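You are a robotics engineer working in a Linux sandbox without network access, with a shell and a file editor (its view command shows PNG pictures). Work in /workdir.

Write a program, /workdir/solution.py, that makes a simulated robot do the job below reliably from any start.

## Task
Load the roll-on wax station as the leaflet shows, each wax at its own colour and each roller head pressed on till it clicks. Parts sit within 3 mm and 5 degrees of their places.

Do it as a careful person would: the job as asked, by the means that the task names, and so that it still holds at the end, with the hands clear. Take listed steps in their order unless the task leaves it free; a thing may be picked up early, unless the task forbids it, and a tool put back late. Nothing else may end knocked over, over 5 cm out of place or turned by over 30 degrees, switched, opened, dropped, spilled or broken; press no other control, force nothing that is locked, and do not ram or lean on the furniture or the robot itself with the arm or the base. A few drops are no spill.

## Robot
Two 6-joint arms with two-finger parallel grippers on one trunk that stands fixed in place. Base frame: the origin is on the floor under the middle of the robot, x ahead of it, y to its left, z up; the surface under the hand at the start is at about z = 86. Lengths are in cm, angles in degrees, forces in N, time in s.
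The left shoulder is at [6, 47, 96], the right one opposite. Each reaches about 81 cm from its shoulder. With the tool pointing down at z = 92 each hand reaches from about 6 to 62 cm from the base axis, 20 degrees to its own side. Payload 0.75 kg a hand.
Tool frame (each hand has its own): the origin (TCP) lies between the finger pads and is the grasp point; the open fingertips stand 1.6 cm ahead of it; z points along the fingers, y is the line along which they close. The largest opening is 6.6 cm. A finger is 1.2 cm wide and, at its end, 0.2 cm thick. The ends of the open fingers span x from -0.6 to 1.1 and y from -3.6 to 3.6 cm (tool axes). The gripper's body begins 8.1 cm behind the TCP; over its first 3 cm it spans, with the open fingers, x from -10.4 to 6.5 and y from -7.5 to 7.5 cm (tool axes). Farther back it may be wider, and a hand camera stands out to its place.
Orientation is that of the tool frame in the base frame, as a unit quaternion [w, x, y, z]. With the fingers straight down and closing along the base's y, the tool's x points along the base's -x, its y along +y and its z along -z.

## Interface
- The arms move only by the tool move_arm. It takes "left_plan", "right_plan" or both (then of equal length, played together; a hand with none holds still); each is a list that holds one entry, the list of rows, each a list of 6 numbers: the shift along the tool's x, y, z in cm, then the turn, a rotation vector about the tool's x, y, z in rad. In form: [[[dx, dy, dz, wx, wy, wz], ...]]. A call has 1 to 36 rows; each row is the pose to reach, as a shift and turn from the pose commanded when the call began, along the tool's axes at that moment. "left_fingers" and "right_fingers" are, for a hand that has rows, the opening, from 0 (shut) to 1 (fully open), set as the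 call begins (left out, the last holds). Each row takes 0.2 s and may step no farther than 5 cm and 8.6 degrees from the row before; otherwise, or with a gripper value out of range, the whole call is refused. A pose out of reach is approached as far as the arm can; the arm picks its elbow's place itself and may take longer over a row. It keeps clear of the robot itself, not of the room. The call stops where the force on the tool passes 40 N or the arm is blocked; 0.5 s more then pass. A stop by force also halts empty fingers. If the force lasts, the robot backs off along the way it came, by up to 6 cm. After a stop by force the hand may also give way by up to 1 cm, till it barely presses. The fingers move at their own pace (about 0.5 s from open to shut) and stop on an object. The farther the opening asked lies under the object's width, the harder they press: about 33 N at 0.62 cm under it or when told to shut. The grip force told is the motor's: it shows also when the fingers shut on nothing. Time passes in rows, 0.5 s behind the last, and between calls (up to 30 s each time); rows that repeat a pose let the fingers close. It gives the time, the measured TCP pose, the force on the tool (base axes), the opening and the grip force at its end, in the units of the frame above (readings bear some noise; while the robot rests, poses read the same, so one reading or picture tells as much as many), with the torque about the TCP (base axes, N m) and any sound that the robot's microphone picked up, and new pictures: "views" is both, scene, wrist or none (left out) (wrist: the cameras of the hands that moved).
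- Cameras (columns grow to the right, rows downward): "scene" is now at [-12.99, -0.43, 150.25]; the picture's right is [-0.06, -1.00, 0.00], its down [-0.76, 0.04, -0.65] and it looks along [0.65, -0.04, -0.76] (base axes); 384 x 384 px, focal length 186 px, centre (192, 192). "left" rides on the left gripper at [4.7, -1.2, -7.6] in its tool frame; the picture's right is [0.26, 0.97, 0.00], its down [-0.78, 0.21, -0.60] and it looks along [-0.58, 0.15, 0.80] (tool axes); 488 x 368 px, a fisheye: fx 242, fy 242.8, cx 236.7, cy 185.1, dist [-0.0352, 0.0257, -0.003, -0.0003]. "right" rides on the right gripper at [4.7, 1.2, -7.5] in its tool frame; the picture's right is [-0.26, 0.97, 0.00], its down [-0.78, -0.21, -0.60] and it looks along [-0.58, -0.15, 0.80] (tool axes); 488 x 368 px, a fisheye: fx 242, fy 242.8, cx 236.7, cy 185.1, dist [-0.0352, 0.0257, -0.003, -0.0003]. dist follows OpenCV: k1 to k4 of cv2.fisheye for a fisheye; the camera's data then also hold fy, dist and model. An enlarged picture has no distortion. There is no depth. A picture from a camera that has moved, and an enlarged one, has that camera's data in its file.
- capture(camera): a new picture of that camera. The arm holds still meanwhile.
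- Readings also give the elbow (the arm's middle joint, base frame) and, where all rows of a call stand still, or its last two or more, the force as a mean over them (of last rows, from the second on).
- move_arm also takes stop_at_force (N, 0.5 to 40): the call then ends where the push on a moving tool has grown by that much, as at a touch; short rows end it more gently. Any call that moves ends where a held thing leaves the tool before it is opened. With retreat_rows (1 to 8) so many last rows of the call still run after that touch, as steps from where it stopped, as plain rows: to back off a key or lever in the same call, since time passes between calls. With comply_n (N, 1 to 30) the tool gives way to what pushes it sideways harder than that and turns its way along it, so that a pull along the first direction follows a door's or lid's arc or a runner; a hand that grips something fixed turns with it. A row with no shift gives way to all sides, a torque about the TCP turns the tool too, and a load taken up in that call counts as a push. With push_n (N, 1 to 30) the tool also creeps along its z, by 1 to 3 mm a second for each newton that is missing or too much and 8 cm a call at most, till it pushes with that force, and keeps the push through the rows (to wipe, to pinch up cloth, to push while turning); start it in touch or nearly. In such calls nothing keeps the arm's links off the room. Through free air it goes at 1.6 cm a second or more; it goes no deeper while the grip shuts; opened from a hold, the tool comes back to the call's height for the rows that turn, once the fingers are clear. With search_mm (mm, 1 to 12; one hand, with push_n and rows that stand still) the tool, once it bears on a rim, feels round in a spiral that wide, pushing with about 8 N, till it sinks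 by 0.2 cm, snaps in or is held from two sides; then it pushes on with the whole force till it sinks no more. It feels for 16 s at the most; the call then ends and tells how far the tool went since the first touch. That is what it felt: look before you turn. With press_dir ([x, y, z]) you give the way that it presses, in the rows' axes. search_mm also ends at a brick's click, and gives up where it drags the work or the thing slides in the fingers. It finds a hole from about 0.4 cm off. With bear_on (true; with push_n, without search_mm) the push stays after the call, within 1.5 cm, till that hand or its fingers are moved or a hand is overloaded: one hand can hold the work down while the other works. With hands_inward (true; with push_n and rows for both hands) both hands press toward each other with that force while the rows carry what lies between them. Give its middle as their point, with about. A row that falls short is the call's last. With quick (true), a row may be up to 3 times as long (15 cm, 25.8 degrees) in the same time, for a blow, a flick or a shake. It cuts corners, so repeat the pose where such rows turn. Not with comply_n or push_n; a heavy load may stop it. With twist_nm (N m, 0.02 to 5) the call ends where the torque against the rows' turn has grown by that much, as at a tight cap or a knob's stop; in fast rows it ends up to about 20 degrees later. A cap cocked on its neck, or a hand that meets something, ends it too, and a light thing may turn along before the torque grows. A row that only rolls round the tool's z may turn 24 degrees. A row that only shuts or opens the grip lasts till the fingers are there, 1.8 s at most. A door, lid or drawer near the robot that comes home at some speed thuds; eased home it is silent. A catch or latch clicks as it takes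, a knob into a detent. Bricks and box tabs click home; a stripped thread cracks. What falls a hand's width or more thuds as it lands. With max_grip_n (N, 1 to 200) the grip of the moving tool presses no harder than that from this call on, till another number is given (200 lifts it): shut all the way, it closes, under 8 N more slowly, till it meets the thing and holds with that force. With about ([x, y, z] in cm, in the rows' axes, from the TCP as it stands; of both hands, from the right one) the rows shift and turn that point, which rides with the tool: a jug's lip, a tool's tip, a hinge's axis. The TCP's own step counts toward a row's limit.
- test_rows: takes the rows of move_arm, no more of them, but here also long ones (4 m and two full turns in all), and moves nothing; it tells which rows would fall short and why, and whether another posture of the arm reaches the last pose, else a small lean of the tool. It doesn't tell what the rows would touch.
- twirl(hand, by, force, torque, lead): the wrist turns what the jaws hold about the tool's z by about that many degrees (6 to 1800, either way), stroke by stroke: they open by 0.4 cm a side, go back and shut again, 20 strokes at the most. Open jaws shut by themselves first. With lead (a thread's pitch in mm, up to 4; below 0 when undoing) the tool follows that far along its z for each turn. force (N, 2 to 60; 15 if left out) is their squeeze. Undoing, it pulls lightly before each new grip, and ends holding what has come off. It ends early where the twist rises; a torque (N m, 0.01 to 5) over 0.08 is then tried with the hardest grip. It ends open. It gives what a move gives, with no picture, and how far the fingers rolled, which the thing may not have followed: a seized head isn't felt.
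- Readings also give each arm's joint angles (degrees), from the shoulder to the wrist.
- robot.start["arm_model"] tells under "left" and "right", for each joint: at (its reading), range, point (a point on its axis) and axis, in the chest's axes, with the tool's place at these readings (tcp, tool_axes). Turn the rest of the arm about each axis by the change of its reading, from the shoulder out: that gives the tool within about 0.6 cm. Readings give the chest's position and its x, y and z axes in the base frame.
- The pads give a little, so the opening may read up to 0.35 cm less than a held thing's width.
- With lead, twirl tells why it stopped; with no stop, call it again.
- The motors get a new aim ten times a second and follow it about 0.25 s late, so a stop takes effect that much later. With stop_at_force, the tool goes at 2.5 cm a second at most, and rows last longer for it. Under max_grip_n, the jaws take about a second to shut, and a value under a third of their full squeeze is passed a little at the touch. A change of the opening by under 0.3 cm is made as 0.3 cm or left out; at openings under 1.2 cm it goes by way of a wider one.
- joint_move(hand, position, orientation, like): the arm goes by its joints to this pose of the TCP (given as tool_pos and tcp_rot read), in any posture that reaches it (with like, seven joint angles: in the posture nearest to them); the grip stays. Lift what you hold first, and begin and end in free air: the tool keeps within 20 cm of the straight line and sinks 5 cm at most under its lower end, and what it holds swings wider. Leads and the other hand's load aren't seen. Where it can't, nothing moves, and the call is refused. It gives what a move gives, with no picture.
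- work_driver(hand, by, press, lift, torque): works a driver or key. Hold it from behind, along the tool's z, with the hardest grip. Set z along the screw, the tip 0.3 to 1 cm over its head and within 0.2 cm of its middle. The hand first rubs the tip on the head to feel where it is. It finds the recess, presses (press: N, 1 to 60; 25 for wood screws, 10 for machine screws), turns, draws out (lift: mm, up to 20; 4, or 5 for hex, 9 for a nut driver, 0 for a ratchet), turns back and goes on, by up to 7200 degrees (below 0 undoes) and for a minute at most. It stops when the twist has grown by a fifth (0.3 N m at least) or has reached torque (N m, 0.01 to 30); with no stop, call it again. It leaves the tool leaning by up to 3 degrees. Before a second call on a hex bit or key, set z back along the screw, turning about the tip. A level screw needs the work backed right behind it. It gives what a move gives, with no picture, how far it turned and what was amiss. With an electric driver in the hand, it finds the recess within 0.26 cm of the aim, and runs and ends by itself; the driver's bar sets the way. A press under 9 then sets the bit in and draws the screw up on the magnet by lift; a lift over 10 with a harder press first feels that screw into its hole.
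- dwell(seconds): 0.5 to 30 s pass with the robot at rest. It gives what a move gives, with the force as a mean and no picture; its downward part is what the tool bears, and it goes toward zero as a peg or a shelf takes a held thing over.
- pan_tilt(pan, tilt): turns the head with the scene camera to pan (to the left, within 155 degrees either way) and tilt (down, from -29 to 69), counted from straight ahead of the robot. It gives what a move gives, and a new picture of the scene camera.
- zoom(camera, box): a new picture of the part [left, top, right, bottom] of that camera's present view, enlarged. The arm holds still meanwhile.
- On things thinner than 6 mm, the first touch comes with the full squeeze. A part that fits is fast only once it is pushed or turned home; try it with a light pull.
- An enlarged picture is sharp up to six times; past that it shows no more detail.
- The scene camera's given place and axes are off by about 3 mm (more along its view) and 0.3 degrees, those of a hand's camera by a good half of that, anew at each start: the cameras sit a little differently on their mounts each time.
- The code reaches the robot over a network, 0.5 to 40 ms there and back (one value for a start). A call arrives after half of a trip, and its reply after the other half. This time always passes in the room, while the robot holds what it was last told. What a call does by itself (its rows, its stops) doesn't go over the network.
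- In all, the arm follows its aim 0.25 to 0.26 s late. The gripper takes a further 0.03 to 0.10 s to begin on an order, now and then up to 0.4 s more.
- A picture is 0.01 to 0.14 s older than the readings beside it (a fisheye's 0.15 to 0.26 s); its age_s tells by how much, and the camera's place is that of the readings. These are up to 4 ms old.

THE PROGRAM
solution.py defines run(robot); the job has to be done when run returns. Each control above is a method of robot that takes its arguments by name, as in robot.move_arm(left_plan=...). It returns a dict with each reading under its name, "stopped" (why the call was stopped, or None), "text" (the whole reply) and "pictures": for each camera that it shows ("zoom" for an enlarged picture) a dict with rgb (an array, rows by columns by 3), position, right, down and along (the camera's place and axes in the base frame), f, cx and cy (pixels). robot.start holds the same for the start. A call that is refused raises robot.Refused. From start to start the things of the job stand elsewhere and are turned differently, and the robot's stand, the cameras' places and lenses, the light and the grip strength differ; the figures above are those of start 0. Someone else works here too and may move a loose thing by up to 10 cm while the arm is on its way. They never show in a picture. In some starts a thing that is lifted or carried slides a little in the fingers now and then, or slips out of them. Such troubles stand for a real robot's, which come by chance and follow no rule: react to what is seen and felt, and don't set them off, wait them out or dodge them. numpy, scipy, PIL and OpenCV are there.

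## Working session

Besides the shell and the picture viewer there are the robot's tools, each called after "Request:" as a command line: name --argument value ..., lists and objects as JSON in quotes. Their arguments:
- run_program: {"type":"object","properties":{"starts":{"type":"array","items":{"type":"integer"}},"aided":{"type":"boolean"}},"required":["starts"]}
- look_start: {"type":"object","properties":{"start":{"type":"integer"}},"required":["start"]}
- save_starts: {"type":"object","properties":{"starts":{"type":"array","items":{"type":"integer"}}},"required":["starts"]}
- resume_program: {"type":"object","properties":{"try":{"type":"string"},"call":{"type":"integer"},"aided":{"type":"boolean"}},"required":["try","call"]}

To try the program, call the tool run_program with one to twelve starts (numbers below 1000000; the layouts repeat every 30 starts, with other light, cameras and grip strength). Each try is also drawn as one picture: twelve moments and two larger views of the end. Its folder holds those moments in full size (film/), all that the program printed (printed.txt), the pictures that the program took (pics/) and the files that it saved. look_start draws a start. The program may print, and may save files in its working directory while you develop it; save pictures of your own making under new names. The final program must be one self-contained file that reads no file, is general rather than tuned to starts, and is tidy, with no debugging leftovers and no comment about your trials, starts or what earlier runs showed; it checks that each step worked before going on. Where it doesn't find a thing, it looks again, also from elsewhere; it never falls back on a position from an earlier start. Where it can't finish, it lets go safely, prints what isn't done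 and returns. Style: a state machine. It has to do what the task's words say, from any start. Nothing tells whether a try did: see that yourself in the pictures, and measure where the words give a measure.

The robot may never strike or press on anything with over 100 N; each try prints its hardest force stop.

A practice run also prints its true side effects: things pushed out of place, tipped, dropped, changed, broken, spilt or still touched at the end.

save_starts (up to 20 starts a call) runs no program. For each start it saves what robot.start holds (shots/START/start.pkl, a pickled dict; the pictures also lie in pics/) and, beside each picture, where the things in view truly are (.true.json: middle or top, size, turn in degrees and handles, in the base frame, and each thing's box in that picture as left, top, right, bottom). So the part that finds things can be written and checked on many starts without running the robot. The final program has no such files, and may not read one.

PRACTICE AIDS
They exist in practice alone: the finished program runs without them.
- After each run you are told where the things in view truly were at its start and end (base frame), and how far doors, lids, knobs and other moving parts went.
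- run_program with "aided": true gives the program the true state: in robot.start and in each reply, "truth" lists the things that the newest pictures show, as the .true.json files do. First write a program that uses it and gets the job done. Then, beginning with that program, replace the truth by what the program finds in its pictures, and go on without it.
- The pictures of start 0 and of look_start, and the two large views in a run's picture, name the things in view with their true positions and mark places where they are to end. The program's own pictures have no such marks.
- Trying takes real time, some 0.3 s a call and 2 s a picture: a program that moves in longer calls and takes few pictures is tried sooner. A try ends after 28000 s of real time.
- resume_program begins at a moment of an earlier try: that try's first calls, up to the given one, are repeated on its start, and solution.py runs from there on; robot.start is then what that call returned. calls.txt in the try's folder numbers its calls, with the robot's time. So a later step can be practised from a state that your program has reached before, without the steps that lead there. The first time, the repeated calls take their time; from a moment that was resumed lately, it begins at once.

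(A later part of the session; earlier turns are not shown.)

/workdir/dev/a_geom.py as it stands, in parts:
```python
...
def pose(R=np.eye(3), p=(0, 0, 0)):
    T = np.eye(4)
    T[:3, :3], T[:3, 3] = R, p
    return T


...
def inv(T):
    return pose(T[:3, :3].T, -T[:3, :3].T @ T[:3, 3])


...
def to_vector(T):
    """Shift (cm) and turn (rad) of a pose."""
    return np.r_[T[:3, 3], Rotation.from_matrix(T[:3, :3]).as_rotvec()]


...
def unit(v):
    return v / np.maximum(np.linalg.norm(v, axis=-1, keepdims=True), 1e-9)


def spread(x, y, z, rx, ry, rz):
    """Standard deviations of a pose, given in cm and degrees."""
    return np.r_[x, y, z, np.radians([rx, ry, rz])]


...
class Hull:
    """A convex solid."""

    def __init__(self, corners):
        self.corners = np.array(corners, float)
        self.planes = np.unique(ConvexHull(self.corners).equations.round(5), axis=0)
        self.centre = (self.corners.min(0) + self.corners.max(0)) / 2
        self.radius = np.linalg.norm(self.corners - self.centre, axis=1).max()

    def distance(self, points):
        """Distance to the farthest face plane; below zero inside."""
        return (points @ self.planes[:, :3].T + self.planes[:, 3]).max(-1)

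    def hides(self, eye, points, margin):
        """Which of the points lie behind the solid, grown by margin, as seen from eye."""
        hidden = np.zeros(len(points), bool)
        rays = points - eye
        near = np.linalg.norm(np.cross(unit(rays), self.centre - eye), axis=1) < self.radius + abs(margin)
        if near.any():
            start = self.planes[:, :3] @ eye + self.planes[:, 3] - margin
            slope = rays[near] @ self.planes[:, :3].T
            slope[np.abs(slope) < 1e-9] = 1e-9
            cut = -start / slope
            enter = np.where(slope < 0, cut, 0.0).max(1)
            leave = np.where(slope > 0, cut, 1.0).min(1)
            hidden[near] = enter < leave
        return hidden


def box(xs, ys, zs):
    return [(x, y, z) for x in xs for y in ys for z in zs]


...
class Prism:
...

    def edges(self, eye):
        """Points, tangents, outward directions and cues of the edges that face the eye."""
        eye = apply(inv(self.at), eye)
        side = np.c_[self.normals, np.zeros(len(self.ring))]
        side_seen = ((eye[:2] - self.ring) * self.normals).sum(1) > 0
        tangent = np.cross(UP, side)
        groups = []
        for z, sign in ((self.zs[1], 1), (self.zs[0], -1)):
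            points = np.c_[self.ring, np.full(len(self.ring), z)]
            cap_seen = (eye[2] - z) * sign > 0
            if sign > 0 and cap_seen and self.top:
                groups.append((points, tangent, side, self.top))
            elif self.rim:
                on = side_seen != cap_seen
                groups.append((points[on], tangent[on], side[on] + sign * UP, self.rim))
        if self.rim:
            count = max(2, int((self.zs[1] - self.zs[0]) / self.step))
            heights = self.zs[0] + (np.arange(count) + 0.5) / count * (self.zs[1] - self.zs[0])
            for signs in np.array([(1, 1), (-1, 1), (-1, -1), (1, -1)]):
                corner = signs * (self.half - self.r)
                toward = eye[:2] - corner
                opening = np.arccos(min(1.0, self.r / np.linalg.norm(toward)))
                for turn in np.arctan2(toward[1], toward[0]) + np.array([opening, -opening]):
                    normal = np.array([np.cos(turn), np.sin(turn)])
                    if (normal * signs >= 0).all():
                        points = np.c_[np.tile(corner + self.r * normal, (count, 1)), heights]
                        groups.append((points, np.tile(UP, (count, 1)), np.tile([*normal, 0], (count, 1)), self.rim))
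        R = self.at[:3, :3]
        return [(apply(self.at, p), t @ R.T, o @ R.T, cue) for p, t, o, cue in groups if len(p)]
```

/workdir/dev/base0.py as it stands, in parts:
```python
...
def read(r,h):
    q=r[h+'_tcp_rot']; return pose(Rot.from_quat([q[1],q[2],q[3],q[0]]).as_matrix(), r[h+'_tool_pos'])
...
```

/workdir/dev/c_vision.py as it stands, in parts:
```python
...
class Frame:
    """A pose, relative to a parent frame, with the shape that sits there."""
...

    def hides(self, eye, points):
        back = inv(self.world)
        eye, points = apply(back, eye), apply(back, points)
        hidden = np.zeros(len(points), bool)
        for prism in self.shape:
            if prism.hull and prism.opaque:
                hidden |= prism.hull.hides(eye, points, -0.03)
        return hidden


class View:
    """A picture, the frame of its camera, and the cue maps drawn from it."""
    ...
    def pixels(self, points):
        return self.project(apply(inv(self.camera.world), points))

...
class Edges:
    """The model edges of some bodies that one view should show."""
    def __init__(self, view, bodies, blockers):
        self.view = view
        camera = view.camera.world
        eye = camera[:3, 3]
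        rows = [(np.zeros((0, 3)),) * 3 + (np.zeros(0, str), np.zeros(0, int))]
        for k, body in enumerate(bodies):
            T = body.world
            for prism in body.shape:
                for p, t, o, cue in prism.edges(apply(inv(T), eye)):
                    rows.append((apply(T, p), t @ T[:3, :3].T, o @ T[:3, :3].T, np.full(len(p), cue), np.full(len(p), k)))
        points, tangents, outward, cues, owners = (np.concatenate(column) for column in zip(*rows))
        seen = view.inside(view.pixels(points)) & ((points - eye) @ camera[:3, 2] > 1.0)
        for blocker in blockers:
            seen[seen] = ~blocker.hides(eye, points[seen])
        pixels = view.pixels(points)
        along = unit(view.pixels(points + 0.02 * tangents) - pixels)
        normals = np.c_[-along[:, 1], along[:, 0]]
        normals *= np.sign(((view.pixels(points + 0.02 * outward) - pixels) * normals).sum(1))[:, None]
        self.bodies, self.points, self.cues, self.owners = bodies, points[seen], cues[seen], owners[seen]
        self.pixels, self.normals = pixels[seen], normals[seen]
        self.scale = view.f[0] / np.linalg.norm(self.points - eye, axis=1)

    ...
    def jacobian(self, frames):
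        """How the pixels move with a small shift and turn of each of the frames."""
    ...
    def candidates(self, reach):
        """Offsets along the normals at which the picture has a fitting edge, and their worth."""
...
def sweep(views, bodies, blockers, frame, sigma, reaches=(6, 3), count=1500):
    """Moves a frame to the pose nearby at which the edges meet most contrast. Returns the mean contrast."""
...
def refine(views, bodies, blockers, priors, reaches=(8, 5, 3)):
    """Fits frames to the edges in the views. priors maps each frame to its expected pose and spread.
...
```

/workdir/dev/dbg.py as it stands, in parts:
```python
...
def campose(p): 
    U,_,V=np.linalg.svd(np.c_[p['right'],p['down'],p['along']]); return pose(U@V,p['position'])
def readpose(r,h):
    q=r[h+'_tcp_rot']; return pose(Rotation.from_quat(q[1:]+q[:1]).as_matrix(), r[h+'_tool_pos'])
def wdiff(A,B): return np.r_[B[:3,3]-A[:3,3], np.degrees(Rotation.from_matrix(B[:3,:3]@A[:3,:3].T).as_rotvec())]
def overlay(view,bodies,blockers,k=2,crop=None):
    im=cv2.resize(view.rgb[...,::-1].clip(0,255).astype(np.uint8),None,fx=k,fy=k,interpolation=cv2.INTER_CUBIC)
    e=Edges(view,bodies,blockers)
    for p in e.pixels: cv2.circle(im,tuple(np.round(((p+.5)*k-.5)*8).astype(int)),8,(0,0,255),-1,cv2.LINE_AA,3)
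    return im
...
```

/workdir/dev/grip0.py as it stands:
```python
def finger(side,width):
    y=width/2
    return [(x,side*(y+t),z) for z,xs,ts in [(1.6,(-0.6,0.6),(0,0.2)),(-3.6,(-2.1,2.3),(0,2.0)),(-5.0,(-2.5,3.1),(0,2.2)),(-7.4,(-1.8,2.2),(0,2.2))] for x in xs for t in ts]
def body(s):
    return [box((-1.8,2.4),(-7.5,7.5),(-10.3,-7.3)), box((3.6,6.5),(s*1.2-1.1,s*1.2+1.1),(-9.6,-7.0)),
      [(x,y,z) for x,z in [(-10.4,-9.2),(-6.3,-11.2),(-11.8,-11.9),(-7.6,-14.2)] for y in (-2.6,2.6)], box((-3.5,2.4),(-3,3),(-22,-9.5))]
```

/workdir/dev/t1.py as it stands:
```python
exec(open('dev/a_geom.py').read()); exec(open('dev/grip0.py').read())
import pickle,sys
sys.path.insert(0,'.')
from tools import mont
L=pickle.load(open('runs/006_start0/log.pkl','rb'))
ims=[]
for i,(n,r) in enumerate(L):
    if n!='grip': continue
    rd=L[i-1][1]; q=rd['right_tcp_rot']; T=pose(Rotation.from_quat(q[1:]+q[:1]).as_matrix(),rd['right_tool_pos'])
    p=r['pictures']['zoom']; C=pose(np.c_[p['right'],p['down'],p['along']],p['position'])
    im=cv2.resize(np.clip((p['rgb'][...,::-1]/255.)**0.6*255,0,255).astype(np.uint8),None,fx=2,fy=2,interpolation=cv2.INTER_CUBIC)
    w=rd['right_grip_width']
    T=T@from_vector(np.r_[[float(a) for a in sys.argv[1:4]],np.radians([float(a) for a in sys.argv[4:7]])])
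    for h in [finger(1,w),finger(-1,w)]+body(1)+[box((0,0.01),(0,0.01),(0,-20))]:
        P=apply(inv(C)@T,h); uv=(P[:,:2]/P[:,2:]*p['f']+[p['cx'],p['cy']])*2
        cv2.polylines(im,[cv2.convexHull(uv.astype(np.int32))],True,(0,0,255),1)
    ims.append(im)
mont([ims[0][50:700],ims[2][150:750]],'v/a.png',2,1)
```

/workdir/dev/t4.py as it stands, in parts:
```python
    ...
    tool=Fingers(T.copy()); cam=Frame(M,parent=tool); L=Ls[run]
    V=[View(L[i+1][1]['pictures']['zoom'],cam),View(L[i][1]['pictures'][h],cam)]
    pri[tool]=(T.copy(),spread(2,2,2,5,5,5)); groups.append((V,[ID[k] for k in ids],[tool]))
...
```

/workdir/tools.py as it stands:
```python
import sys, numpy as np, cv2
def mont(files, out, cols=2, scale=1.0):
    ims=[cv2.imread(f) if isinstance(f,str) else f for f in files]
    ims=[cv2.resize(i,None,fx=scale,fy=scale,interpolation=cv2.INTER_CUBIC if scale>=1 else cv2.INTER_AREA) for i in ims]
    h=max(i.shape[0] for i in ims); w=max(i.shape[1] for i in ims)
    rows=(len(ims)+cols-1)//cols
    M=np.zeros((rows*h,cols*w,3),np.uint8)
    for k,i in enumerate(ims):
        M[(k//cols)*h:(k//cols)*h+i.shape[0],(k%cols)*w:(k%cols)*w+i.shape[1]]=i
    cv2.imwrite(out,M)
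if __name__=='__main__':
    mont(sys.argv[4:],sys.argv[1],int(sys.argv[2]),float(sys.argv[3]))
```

```bash
cd /workdir; cat > dev/d_kin.py <<'EOF'


# ---------------------------------------------------------------- the arm's linkage
# Joint angles: swivel, upper arm from upright, elbow, forearm roll, wrist pitch, tool roll.

UPPER_ARM, FOREARM, WRIST_TO_TCP, UPPER_ARM_BEND = 30.59, 30.0, 19.98, 11.31
JOINT_LOW = np.array([-175, -104, 20, -175, -105, -175.0])
JOINT_HIGH = np.array([175, 70, 178, 175, 126, 175.0])


def turn_y(degrees):
    c, s = np.cos(np.radians(degrees)), np.sin(np.radians(degrees))
    return np.array([[c, 0, s], [0, 1, 0], [-s, 0, c]])


def turn_z(degrees):
    c, s = np.cos(np.radians(degrees)), np.sin(np.radians(degrees))
    return np.array([[c, -s, 0], [s, c, 0], [0, 0, 1]])


def linkage(shoulder, q):
    """The tool's pose, and the axis and a point of each joint."""
    swivel = turn_z(q[0])
    elbow = shoulder + UPPER_ARM * (swivel @ turn_y(q[1] + UPPER_ARM_BEND))[:, 2]
    forearm = swivel @ turn_y(q[1] + q[2]) @ turn_z(q[3])
    wrist = elbow + FOREARM * forearm[:, 2]
    R = forearm @ turn_y(q[4]) @ turn_z(q[5])
    axes = np.array([UP, swivel[:, 1], swivel[:, 1], forearm[:, 2], forearm[:, 1], R[:, 2]])
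    return pose(R, wrist + WRIST_TO_TCP * R[:, 2]), axes, np.array([shoulder, shoulder, elbow, wrist, wrist, wrist])


def joints_for(shoulder, T):
    """Joint angles for a tool pose, with the elbow up and the wrist bent down; None out of reach."""
    reach = T[:3, 3] - WRIST_TO_TCP * T[:3, 2] - shoulder
    span = np.linalg.norm(reach)
    if not 10 < span < UPPER_ARM + FOREARM:
        return None
    bend = np.degrees(np.arccos((span ** 2 - UPPER_ARM ** 2 - FOREARM ** 2) / (2 * UPPER_ARM * FOREARM)))
    rise = np.degrees(np.arccos((span ** 2 + UPPER_ARM ** 2 - FOREARM ** 2) / (2 * UPPER_ARM * span)))
    q0 = np.degrees(np.arctan2(reach[1], reach[0]))
    q1 = np.degrees(np.arccos(reach[2] / span)) - rise - UPPER_ARM_BEND
    q2 = bend + UPPER_ARM_BEND
    W = (turn_z(q0) @ turn_y(q1 + q2)).T @ T[:3, :3]
    wrist = np.degrees([np.arctan2(W[1, 2], W[0, 2]), np.arccos(np.clip(W[2, 2], -1, 1)), np.arctan2(W[2, 1], -W[2, 0])])
    return np.r_[q0, q1, q2, wrist]
EOF
sed -i "s/V=\[View(L\[i+1\]\[1\]\['pictures'\]\['zoom'\],cam),View(L\[i\]\[1\]\['pictures'\]\[h\],cam)\]/V=[View(L[i+1][1]['pictures']['zoom'],cam)]/" dev/t4.py; rm dev/P.pkl; python3 dev/t4.py | tail -2
cat > dev/t6.py <<'EOF'
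for f in ['a_geom','b_parts','c_vision','d_kin','dbg']: exec(open(f'dev/{f}.py').read())
from scipy.optimize import least_squares
D=pickle.load(open('dev/t4.pkl','rb'))
S={'left':np.array([6,47,96.]),'right':np.array([6,-47,96.])}
for h in S:
    d=[x for x in D if x[0]==h]; Q=[joints_for(S[h],x[1]) for x in d]
    for x,q in zip(d,Q):
        print(h,q.round(1),x[3] if x is d[0] else '',' true-read',joints_for(S[h],x[2])-q, wdiff(x[1],x[2]))
EOF
python3 dev/t6.py
```

```text
5 0.7669702427567316 0.8311963125762521
dA=25.42 dB=10.66 dR=1.62 pitch=7.98 by=0.98 wA=6.63 wB=3.86 wR=0.91 ly=-3.08 lA=5.77 lB0=1.98 lB1=1.99 lB2=1.98 tA=41.06 tB=20.52 tR=1.50 tZ=0.74 hA=6.51 hB=3.71 hR=0.83 hZ=9.71 cA=5.08 cB=2.30 cR=0.44 rA=4.95 rB=2.17 rR=0.48 rZ=10.32 nA=4.19 nB=1.48 nR=0.32 nZ=11.14 kA=4.97 kB=2.15 kR=0.48 kZ=1.56 w0=3.97 w1=2.35 w2=1.17 e0=2.21 e1=1.41 e2=0.82 eT=0.31 eB=1.61 eZ=2.79 eR=0.15 rD=1.17 rC=2.12 vA=5.64 vB=2.83 vR=0.65 vZ=2.43 sA=4.30 sB=1.74 sR=0.30?
left [-35.   15.9  80.6   0.2  84.3  -4.9] [35.0, 16.0, 0.0, 80.6, -0.3, 84.3, 4.8]  true-read [-1.02 -1.45  2.25  1.44 -2.23  1.93] [-0.35 -0.09 -0.06  0.34 -1.96 -3.16]
left [-35.1  16.9  85.  -16.9  67.8  60.1]   true-read [-0.61 -0.69  1.34  1.1  -2.05  1.82] [-0.04 -0.08 -0.17  0.23 -2.36 -2.01]
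left [-44.1  20.8  81.8   4.6  68.9 -25.4]   true-read [-0.49 -0.61  1.28  0.91 -2.05  3.06] [-0.   -0.2  -0.07  0.18 -1.74 -3.88]
left [-41.4  14.6  89.2 -16.9  52.3  36.5]   true-read [-0.64 -0.22  0.64  1.58 -1.46  1.23] [ 0.03 -0.11 -0.14  0.78 -2.37 -1.72]
left [-60.1  26.5  69.7   0.1  49.7   0.2]   true-read [-0.09 -0.48  1.13  0.43 -1.29  2.99] [-0.01  0.06 -0.06  0.51 -2.14 -2.61]
right [ 59.7  12.7  81.4 -13.6  71.1  42.1] [59.6, 12.8, 0.0, 81.3, -13.4, 71.2, 42.1]  true-read [ 2.79 -0.27  0.77 -5.64 -1.37  1.99] [-0.29  0.67  0.39 -1.28 -5.08  1.75]
right [ 59.7  16.4  93.  -15.5  55.8  46.7]   true-read [ 2.74  0.41 -0.51 -5.67 -0.92  2.04] [-0.25  1.24  0.52 -0.95 -4.84  3.01]
right [ 58.4  14.4 100.1 -20.2  57.4  67.6]   true-read [ 2.78  0.72 -0.64 -5.32 -1.24  1.53] [-0.06  1.52  0.38 -0.85 -4.56  4.01]
right [ 58.3   9.5  87.9 -17.9  74.2  61.8]   true-read [ 2.87  0.63  0.55 -5.7  -2.07  2.24] [ 0.07  1.11 -0.03 -1.3  -5.24  2.31]
right [26.4 22.3 68.8  0.1 89.   6.5]   true-read [ 3.1  -0.92  1.9  -5.59 -2.79  2.38] [-0.05  0.65 -0.15 -4.   -4.29  1.01]
right [ 30.5  23.5  69.1  15.3  75.  -51.3]   true-read [ 2.55 -0.43  1.04 -5.61 -2.18  1.96] [-0.12  0.43 -0.48 -3.81 -3.67  0.5 ]
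right [ 34.   11.2  90.   19.5  63.4 -52.3]   true-read [ 2.64  0.34 -0.32 -5.82 -1.73  1.87] [ 0.12  0.53 -0.43 -3.63 -3.99  1.56]
right [33.8  1.7 96.7  0.2 82.5 33.1]   true-read [ 3.05 -0.02  0.43 -5.26 -2.11  1.75] [ 0.41  0.46 -0.14 -3.21 -4.44  2.17]
right [ 21.7 -20.  118.7  -7.9  63.3  24.2]   true-read [ 3.58  0.61 -1.06 -5.18  0.38  2.67] [ 0.43  0.59  0.58 -3.74 -2.18  1.78]
right [ 24.3 -16.  141.4 -25.2  29.1  44.4]   true-read [ 3.56 -0.57 -0.31 -6.21  0.55  3.82] [ 0.16  1.12  0.84 -2.53 -2.67  3.65]
right [53.3  8.1 76.1 -0.5 96.  53.1]   true-read [ 3.11  0.13  0.5  -5.48 -2.3   1.94] [ 0.19  0.76 -0.23 -1.69 -5.48  0.77]
right [30.4 11.  81.2 -0.4 87.8 30.6]   true-read [ 3.24 -0.48  0.71 -5.3  -1.69  2.2 ] [ 0.    0.61  0.08 -3.63 -4.12  1.34]
right [ 30.3  11.2  81.2   0.   87.7 -14.4]   true-read [ 2.8  -0.24  0.66 -5.27 -1.84  2.37] [ 0.24  0.4  -0.08 -3.65 -4.06  0.76]
right [ 21.6   6.7  90.6  19.   76.9 -71.7]   true-read [ 2.75 -0.55  0.95 -5.51 -2.19  2.01] [-0.07  0.14 -0.57 -4.42 -3.13  0.94]
right [ 32.1   5.5  94.9  27.3  66.4 -66.1]   true-read [ 2.79 -0.28  0.63 -5.7  -2.27  1.6 ] [-0.21  0.26 -0.74 -3.85 -3.9   1.49]
right [ 46.4   6.6  92.9   8.8  52.  -17.2]   true-read [ 2.41 -0.14  0.72 -5.03 -2.03  0.76] [-0.33  0.6  -0.18 -2.1  -4.34  2.38]
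right [ 18.6  -4.3 115.8   0.4  68.3  18.3]   true-read [ 3.04 -0.62  0.35 -5.49 -1.2   2.43] [ 0.31  0.04  0.25 -4.21 -3.2   2.66]
```

```bash
cd /workdir; python3 - <<'EOF'
import pickle,cv2,numpy as np
from tools import mont
ims=[]
for s in range(20):
    d=pickle.load(open(f'shots/{s}/start.pkl','rb')); p=d['pictures']['scene']
    # rectify to the table plane
    ys,xs=np.meshgrid(np.linspace(85,-55,400),np.linspace(85,10,214))
    P=np.dstack([xs,ys,np.full_like(xs,86)])-p['position']
    z=P@p['along']; u=p['cx']-.5+p['f']*(P@p['right'])/z; v=p['cy']-.5+p['f']*(P@p['down'])/z
    im=cv2.remap(p['rgb'][...,::-1].copy(),u.astype(np.float32),v.astype(np.float32),cv2.INTER_CUBIC)
    im=((im/255.)**1.6*255).astype(np.uint8)
    cv2.putText(im,str(s),(5,205),0,0.6,(0,0,255),2); ims.append(im)
mont(ims,'v/a.png',4,1)
EOF
```

```text
(no output)
```

View /workdir/v/a.png

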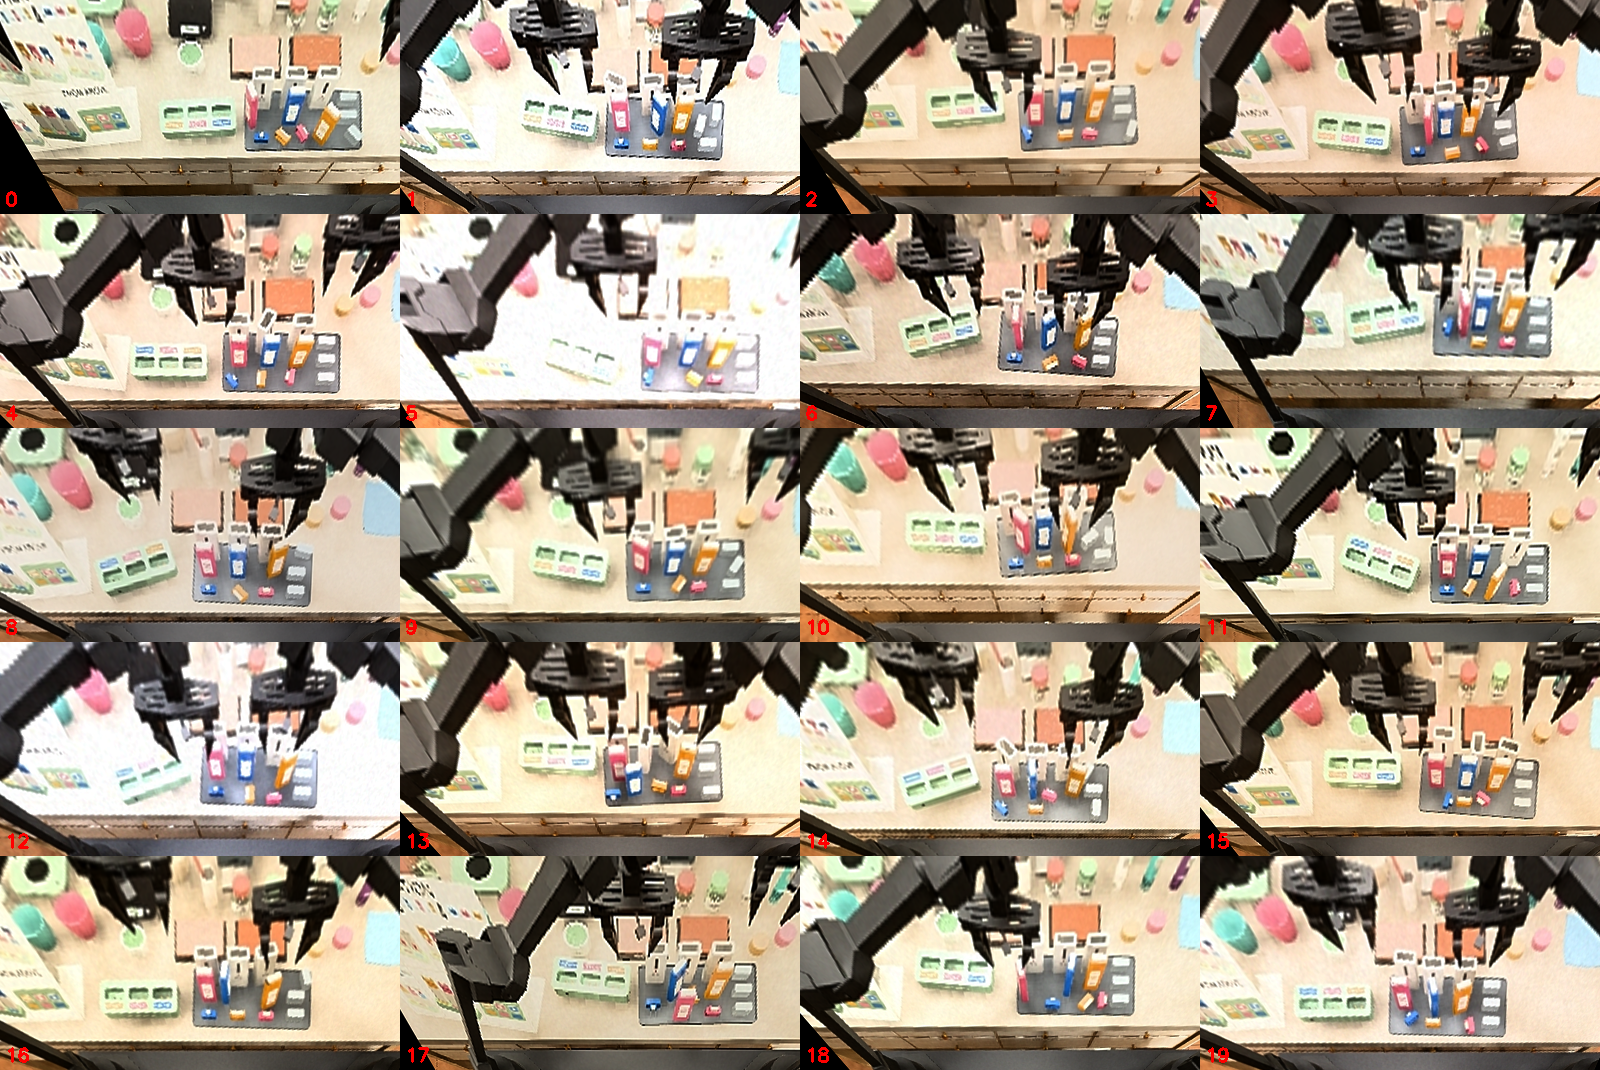

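```bash
cd /workdir; cat > dev/grip0.py <<'EOF'
def finger(side,width):
    y=width/2
    return [(x,side*(y+t),z) for z,xs,ts in [(1.6,(-0.6,0.6),(0,0.15)),(-3.7,(-2.4,1.9),(0,2.2)),(-5.2,(-3.0,2.9),(0,2.3)),(-7.9,(-2.1,1.9),(0.3,2.3))] for x in xs for t in ts]
def body(s):
    return [box((-2.0,2.0),(-7.5,7.5),(-10.8,-7.9)), box((4.0,6.5),(s*1.2-1.1,s*1.2+1.1),(-9.7,-7.3)),
      [(x,y,z) for x,z in [(-10.4,-10.6),(-5.9,-12.6),(-11.8,-13.3),(-7.4,-15.4)] for y in (-2.6,2.6)], box((-4,3),(-3.5,3.5),(-22,-10))]
EOF
sed -i "s#^exec(open('dev/a_geom.py').read());#exec(open('dev/a_geom.py').read()); exec(open('dev/d_kin.py').read());#; s#^    T=T@from_vector#    S=np.array([6,-47,96.]); T=linkage(S,joints_for(S,T)+[2.9,0,0.5,-5.5,-1.8,2.0])[0]; T=T@from_vector#; s#    im=cv2.resize#    C=C@np.eye(4); C[:3,3]+=[-.64,-.21,.07]; C[:3,:3]=Rotation.from_rotvec(np.radians([.18,-.5,-.42])).as_matrix()@C[:3,:3]; im=cv2.resize#" dev/t1.py; python3 dev/t1.py 0 0 0 0 0 0
```

```text
(no output)
```

View /workdir/v/a.png

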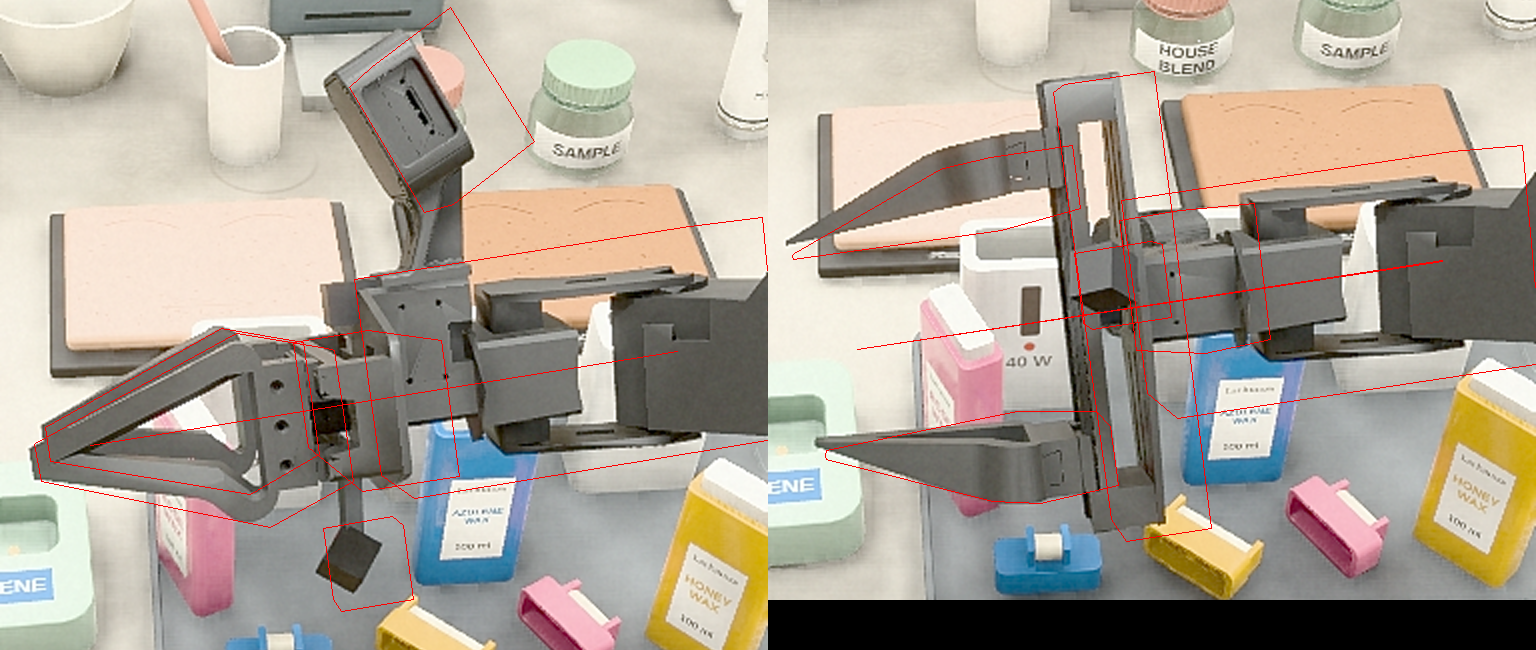

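```bash
cd /workdir; cat > dev/t7.py <<'EOF'
for f in ['a_geom','b_parts','c_vision','d_kin','dbg','grip0']: exec(open(f'dev/{f}.py').read())
ims=[]
for s in [0,1,2,3]:
  d=pickle.load(open(f'shots/{s}/start.pkl','rb'))
  for h in ['left','right']:
    p=d['pictures'][h]; M=inv(readpose(d,h))@campose(p); v=View(p,Frame(M))
    print(s,h,M[:3,3],p['f'],p['cx'],p['cy'],d[h+'_grip_width'])
    x0,y0,k=120,70,3
    im=cv2.resize(((p['rgb'][y0:250,x0:360,::-1]/255.)**.6*255).astype(np.uint8),None,fx=k,fy=k,interpolation=cv2.INTER_CUBIC)
    for side in (1,-1):
        F=np.array(finger(side,6.6)).reshape(4,4,3)
        segs=[(F[0,a],F[1,a]) for a in range(4)]+[(F[0,0],F[0,2]),(F[0,1],F[0,3])]
        for a,b in segs:
            uv=(v.pixels(np.linspace(a,b,20))-[x0,y0]+.5)*k-.5
            cv2.polylines(im,[uv.round().astype(np.int32)],False,(0,0,255),1)
    ims.append(im[:400])
mont(ims[:6],'v/a.png',2,1)
EOF
python3 dev/t7.py
```

```text
0 left [ 4.74 -1.21 -7.53] 242.0 236.7 185.1 6.59
0 right [ 4.68  1.27 -7.55] 242.0 236.7 185.1 6.59
1 left [ 4.77 -1.26 -7.55] 242.0 236.7 185.1 6.59
1 right [ 4.72  1.27 -7.57] 242.0 236.7 185.1 6.59
2 left [ 4.72 -1.31 -7.54] 242.0 236.7 185.1 6.61
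2 right [ 4.76  1.22 -7.59] 242.0 236.7 185.1 6.61
3 left [ 4.67 -1.26 -7.54] 242.0 236.7 185.1 6.6
3 right [ 4.68  1.23 -7.56] 242.0 236.7 185.1 6.6
```

View /workdir/v/a.png

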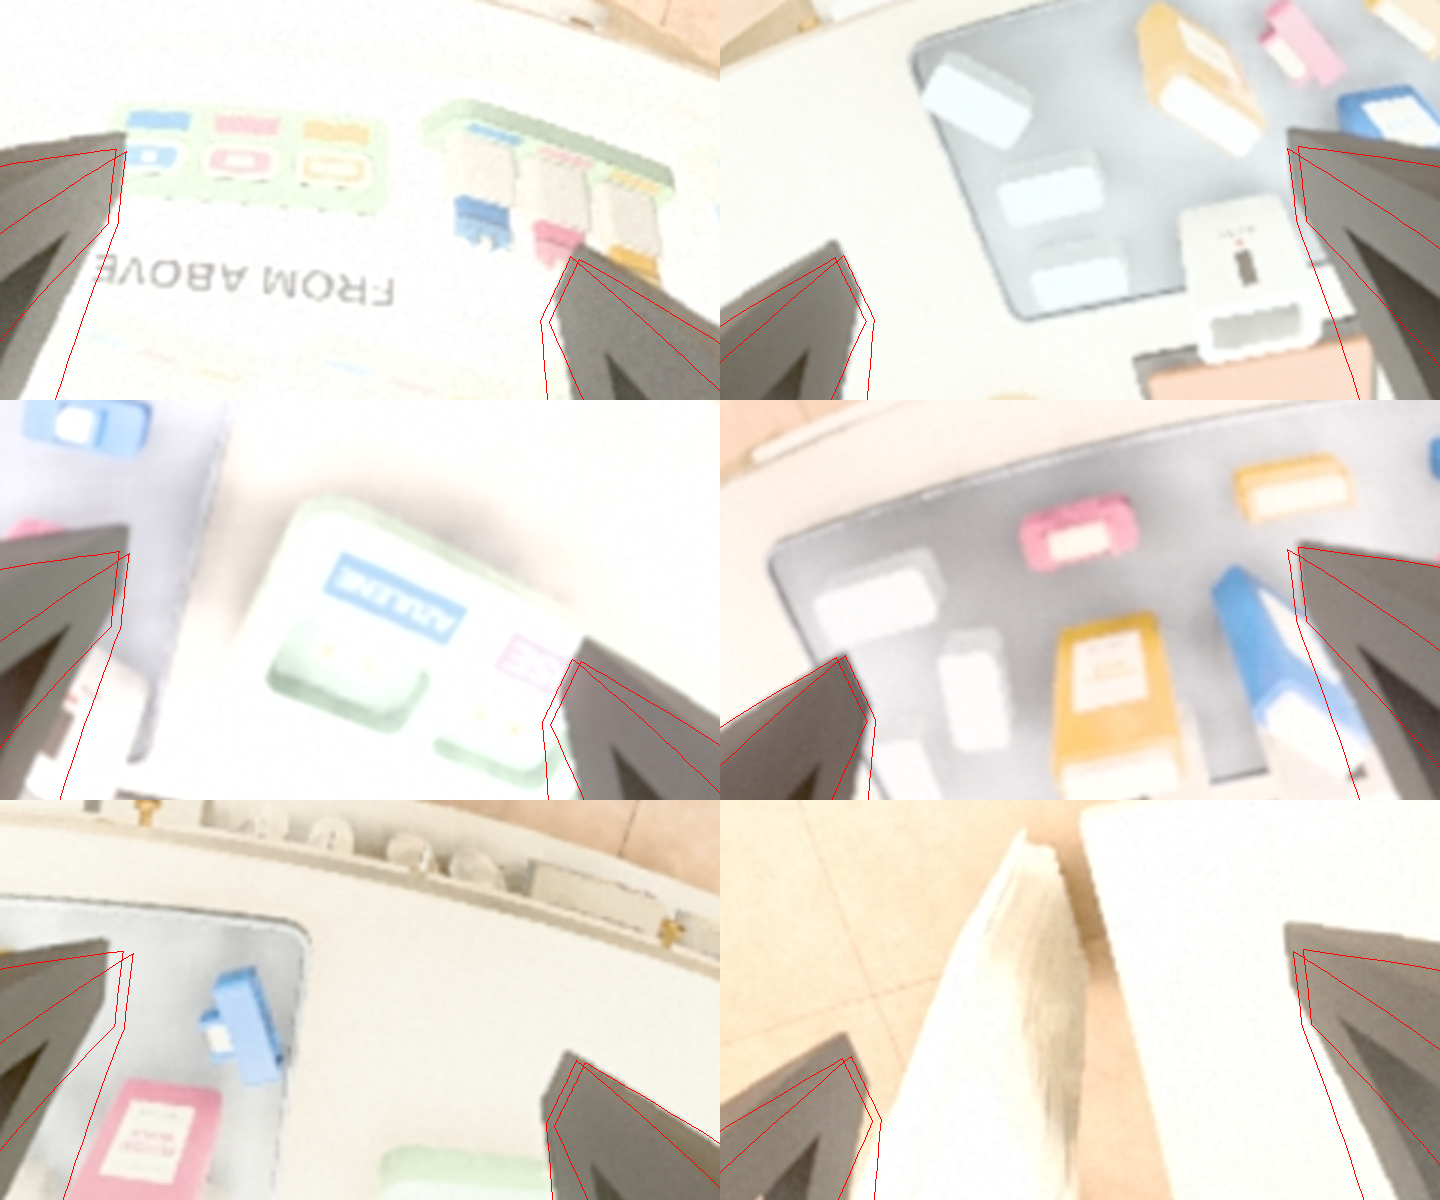

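```bash
cd /workdir; python3 - <<'EOF'
s=open('dev/a_geom.py').read()
s=s.replace('''    """A convex solid."""

    def __init__(self, corners):
        self.corners = np.array(corners, float)
''','''    """A convex solid. It hides what lies behind it, as if it were larger by margin."""

    def __init__(self, corners, margin=-0.03):
        self.corners, self.margin = np.array(corners, float), margin
''')
s=s.replace('''    def hides(self, eye, points, margin):
        """Which of the points lie behind the solid, grown by margin, as seen from eye."""
''','''    def hides(self, eye, points):
''').replace('self.radius + abs(margin)','self.radius + 0.5').replace('self.planes[:, 3] - margin','self.planes[:, 3] - self.margin')
s=s.replace('''def box(xs''','''    def edges(self, eye):
        """Points, tangents and outward directions along its outline, which is darker than the rest."""
        rays = unit(self.corners - eye)
        ahead = unit(self.centre - eye)
        across = unit(np.cross(ahead, [0.0, 1.0, 0.0]))
        flat = rays @ np.c_[across, np.cross(ahead, across)] / (rays @ ahead)[:, None]
        loop = self.corners[ConvexHull(flat).vertices]
        groups = []
        for a, b in zip(loop, np.roll(loop, 1, 0)):
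            points = np.linspace(a, b, int(np.linalg.norm(b - a) / 0.08) + 2)[1:-1]
            points = points[points[:, 2] > -1.5]
            groups.append((points, np.tile(unit(b - a), (len(points), 1)), unit(points - self.centre), "dark"))
        return groups


def box(xs''').replace("        return hidden\n\n\n    def edges","        return hidden\n\n    def edges")
s=s.replace('''    def edges(self, eye):
        """Points, tangents, outward directions and cues''','''    def hides(self, eye, points):
        return self.hull.hides(eye, points) if self.hull and self.opaque else np.zeros(len(points), bool)

    def edges(self, eye):
        """Points, tangents, outward directions and cues''')
open('dev/a_geom.py','w').write(s)
s=open('dev/c_vision.py').read()
s=s.replace('''        for prism in self.shape:
            if prism.hull and prism.opaque:
                hidden |= prism.hull.hides(eye, points, -0.03)
''','''        for solid in self.shape:
            hidden |= solid.hides(eye, points)
''').replace('''            for prism in body.shape:
                for p, t, o, cue in prism.edges''','''            for solid in body.shape:
                for p, t, o, cue in solid.edges''')
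open('dev/c_vision.py','w').write(s)
EOF
cat > dev/t8.py <<'EOF'
for f in ['a_geom','b_parts','c_vision','d_kin','dbg']: exec(open(f'dev/{f}.py').read())
from scipy.spatial import cKDTree
P=np.array([1.6,-0.35,0.85,0.05,0.15,-2.3,2.2,0.6,2.3]); P0=P.copy()
def fs(P,w=6.6):
    z,x0,x1,y0,y1,X0,X1,Y0,Y1=P
    return [Hull([(x,s*(w/2+y),z) for x in (x0,x1) for y in (y0,y1)]+[(x,s*(w/2+y),-3.7) for x in (X0,X1) for y in (Y0,Y1)]) for s in (1,-1)]
G=[]
for s in range(20):
  d=pickle.load(open(f'shots/{s}/start.pkl','rb'))
  for h in ['left','right']:
    p=d['pictures'][h]; M=inv(readpose(d,h))@campose(p); c=Frame(M.copy()); G.append((View(p,c),c,M))
sig=spread(.15,.15,.2,.2,.2,.2)
for it in range(10):
    F=Frame(np.eye(4),fs(P)); A=[Frame(np.eye(4),fs(P+0.02*e)) for e in np.eye(9)]
    H=np.diag(np.full(9,.3**-2)); g=-(P-P0)/.3**2; ok=[]
    for v,c,M in G:
        if it in(0,3): c.T=M.copy(); sweep([v],[F],[],c,sig*1.3,(4,2),500)
        t=refine([v],[F],[],{c:(M,sig)},(5,3)); ok.append(t[F][0]/t[F][1])
        e=Edges(v,[F],[]); o,w=e.candidates(5); k=np.argmax(w*np.exp(-o**2/18),1); o=o[np.arange(len(o)),k]; w=w[np.arange(len(o)),k]*np.exp(-o**2/8)/4/.8**2
        Jc=np.einsum('ni,nij->nj',e.normals,e.jacobian([c])); Js=[]
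        for a in A:
            e2=Edges(v,[a],[]); ix=cKDTree(np.c_[e2.pixels,e2.normals*20]).query(np.c_[e.pixels,e.normals*20])[1]; Js.append(((e2.pixels[ix]-e.pixels)*e.normals).sum(1)/.02)
        J=np.c_[Jc,np.array(Js).T]; N=(J.T*w)@J; b=J.T@(w*o); N[:6,:6]+=np.diag(sig**-2); b[:6]-=to_vector(inv(M)@c.T)/sig**2
        K=N[6:,:6]@np.linalg.inv(N[:6,:6]); H+=N[6:,6:]-K@N[:6,6:]; g+=b[6:]-K@b[:6]
    P+=np.linalg.solve(H,g)
print(P,np.round(ok,2).min(),np.mean(ok)); D=np.array([c.T[:3,3]-M[:3,3] for v,c,M in G]); print(D.mean(0),D.std(0),np.abs(D).max(0),c.doubt)
mont([overlay(v,[F],[],3)[200:650,300:1100] for v,c,M in G[:2]],'v/a.png',2,0.8)
EOF
python3 dev/t8.py
```

```text
[ 1.52 -0.1   0.87 -0.03  0.15 -1.89  1.92  0.45  2.4 ] 0.9 0.9842447916666666
[-0.    0.03  0.  ] [0.13 0.1  0.15] [0.34 0.31 0.33] [0.03 0.03 0.03 0.   0.   0.  ]
```

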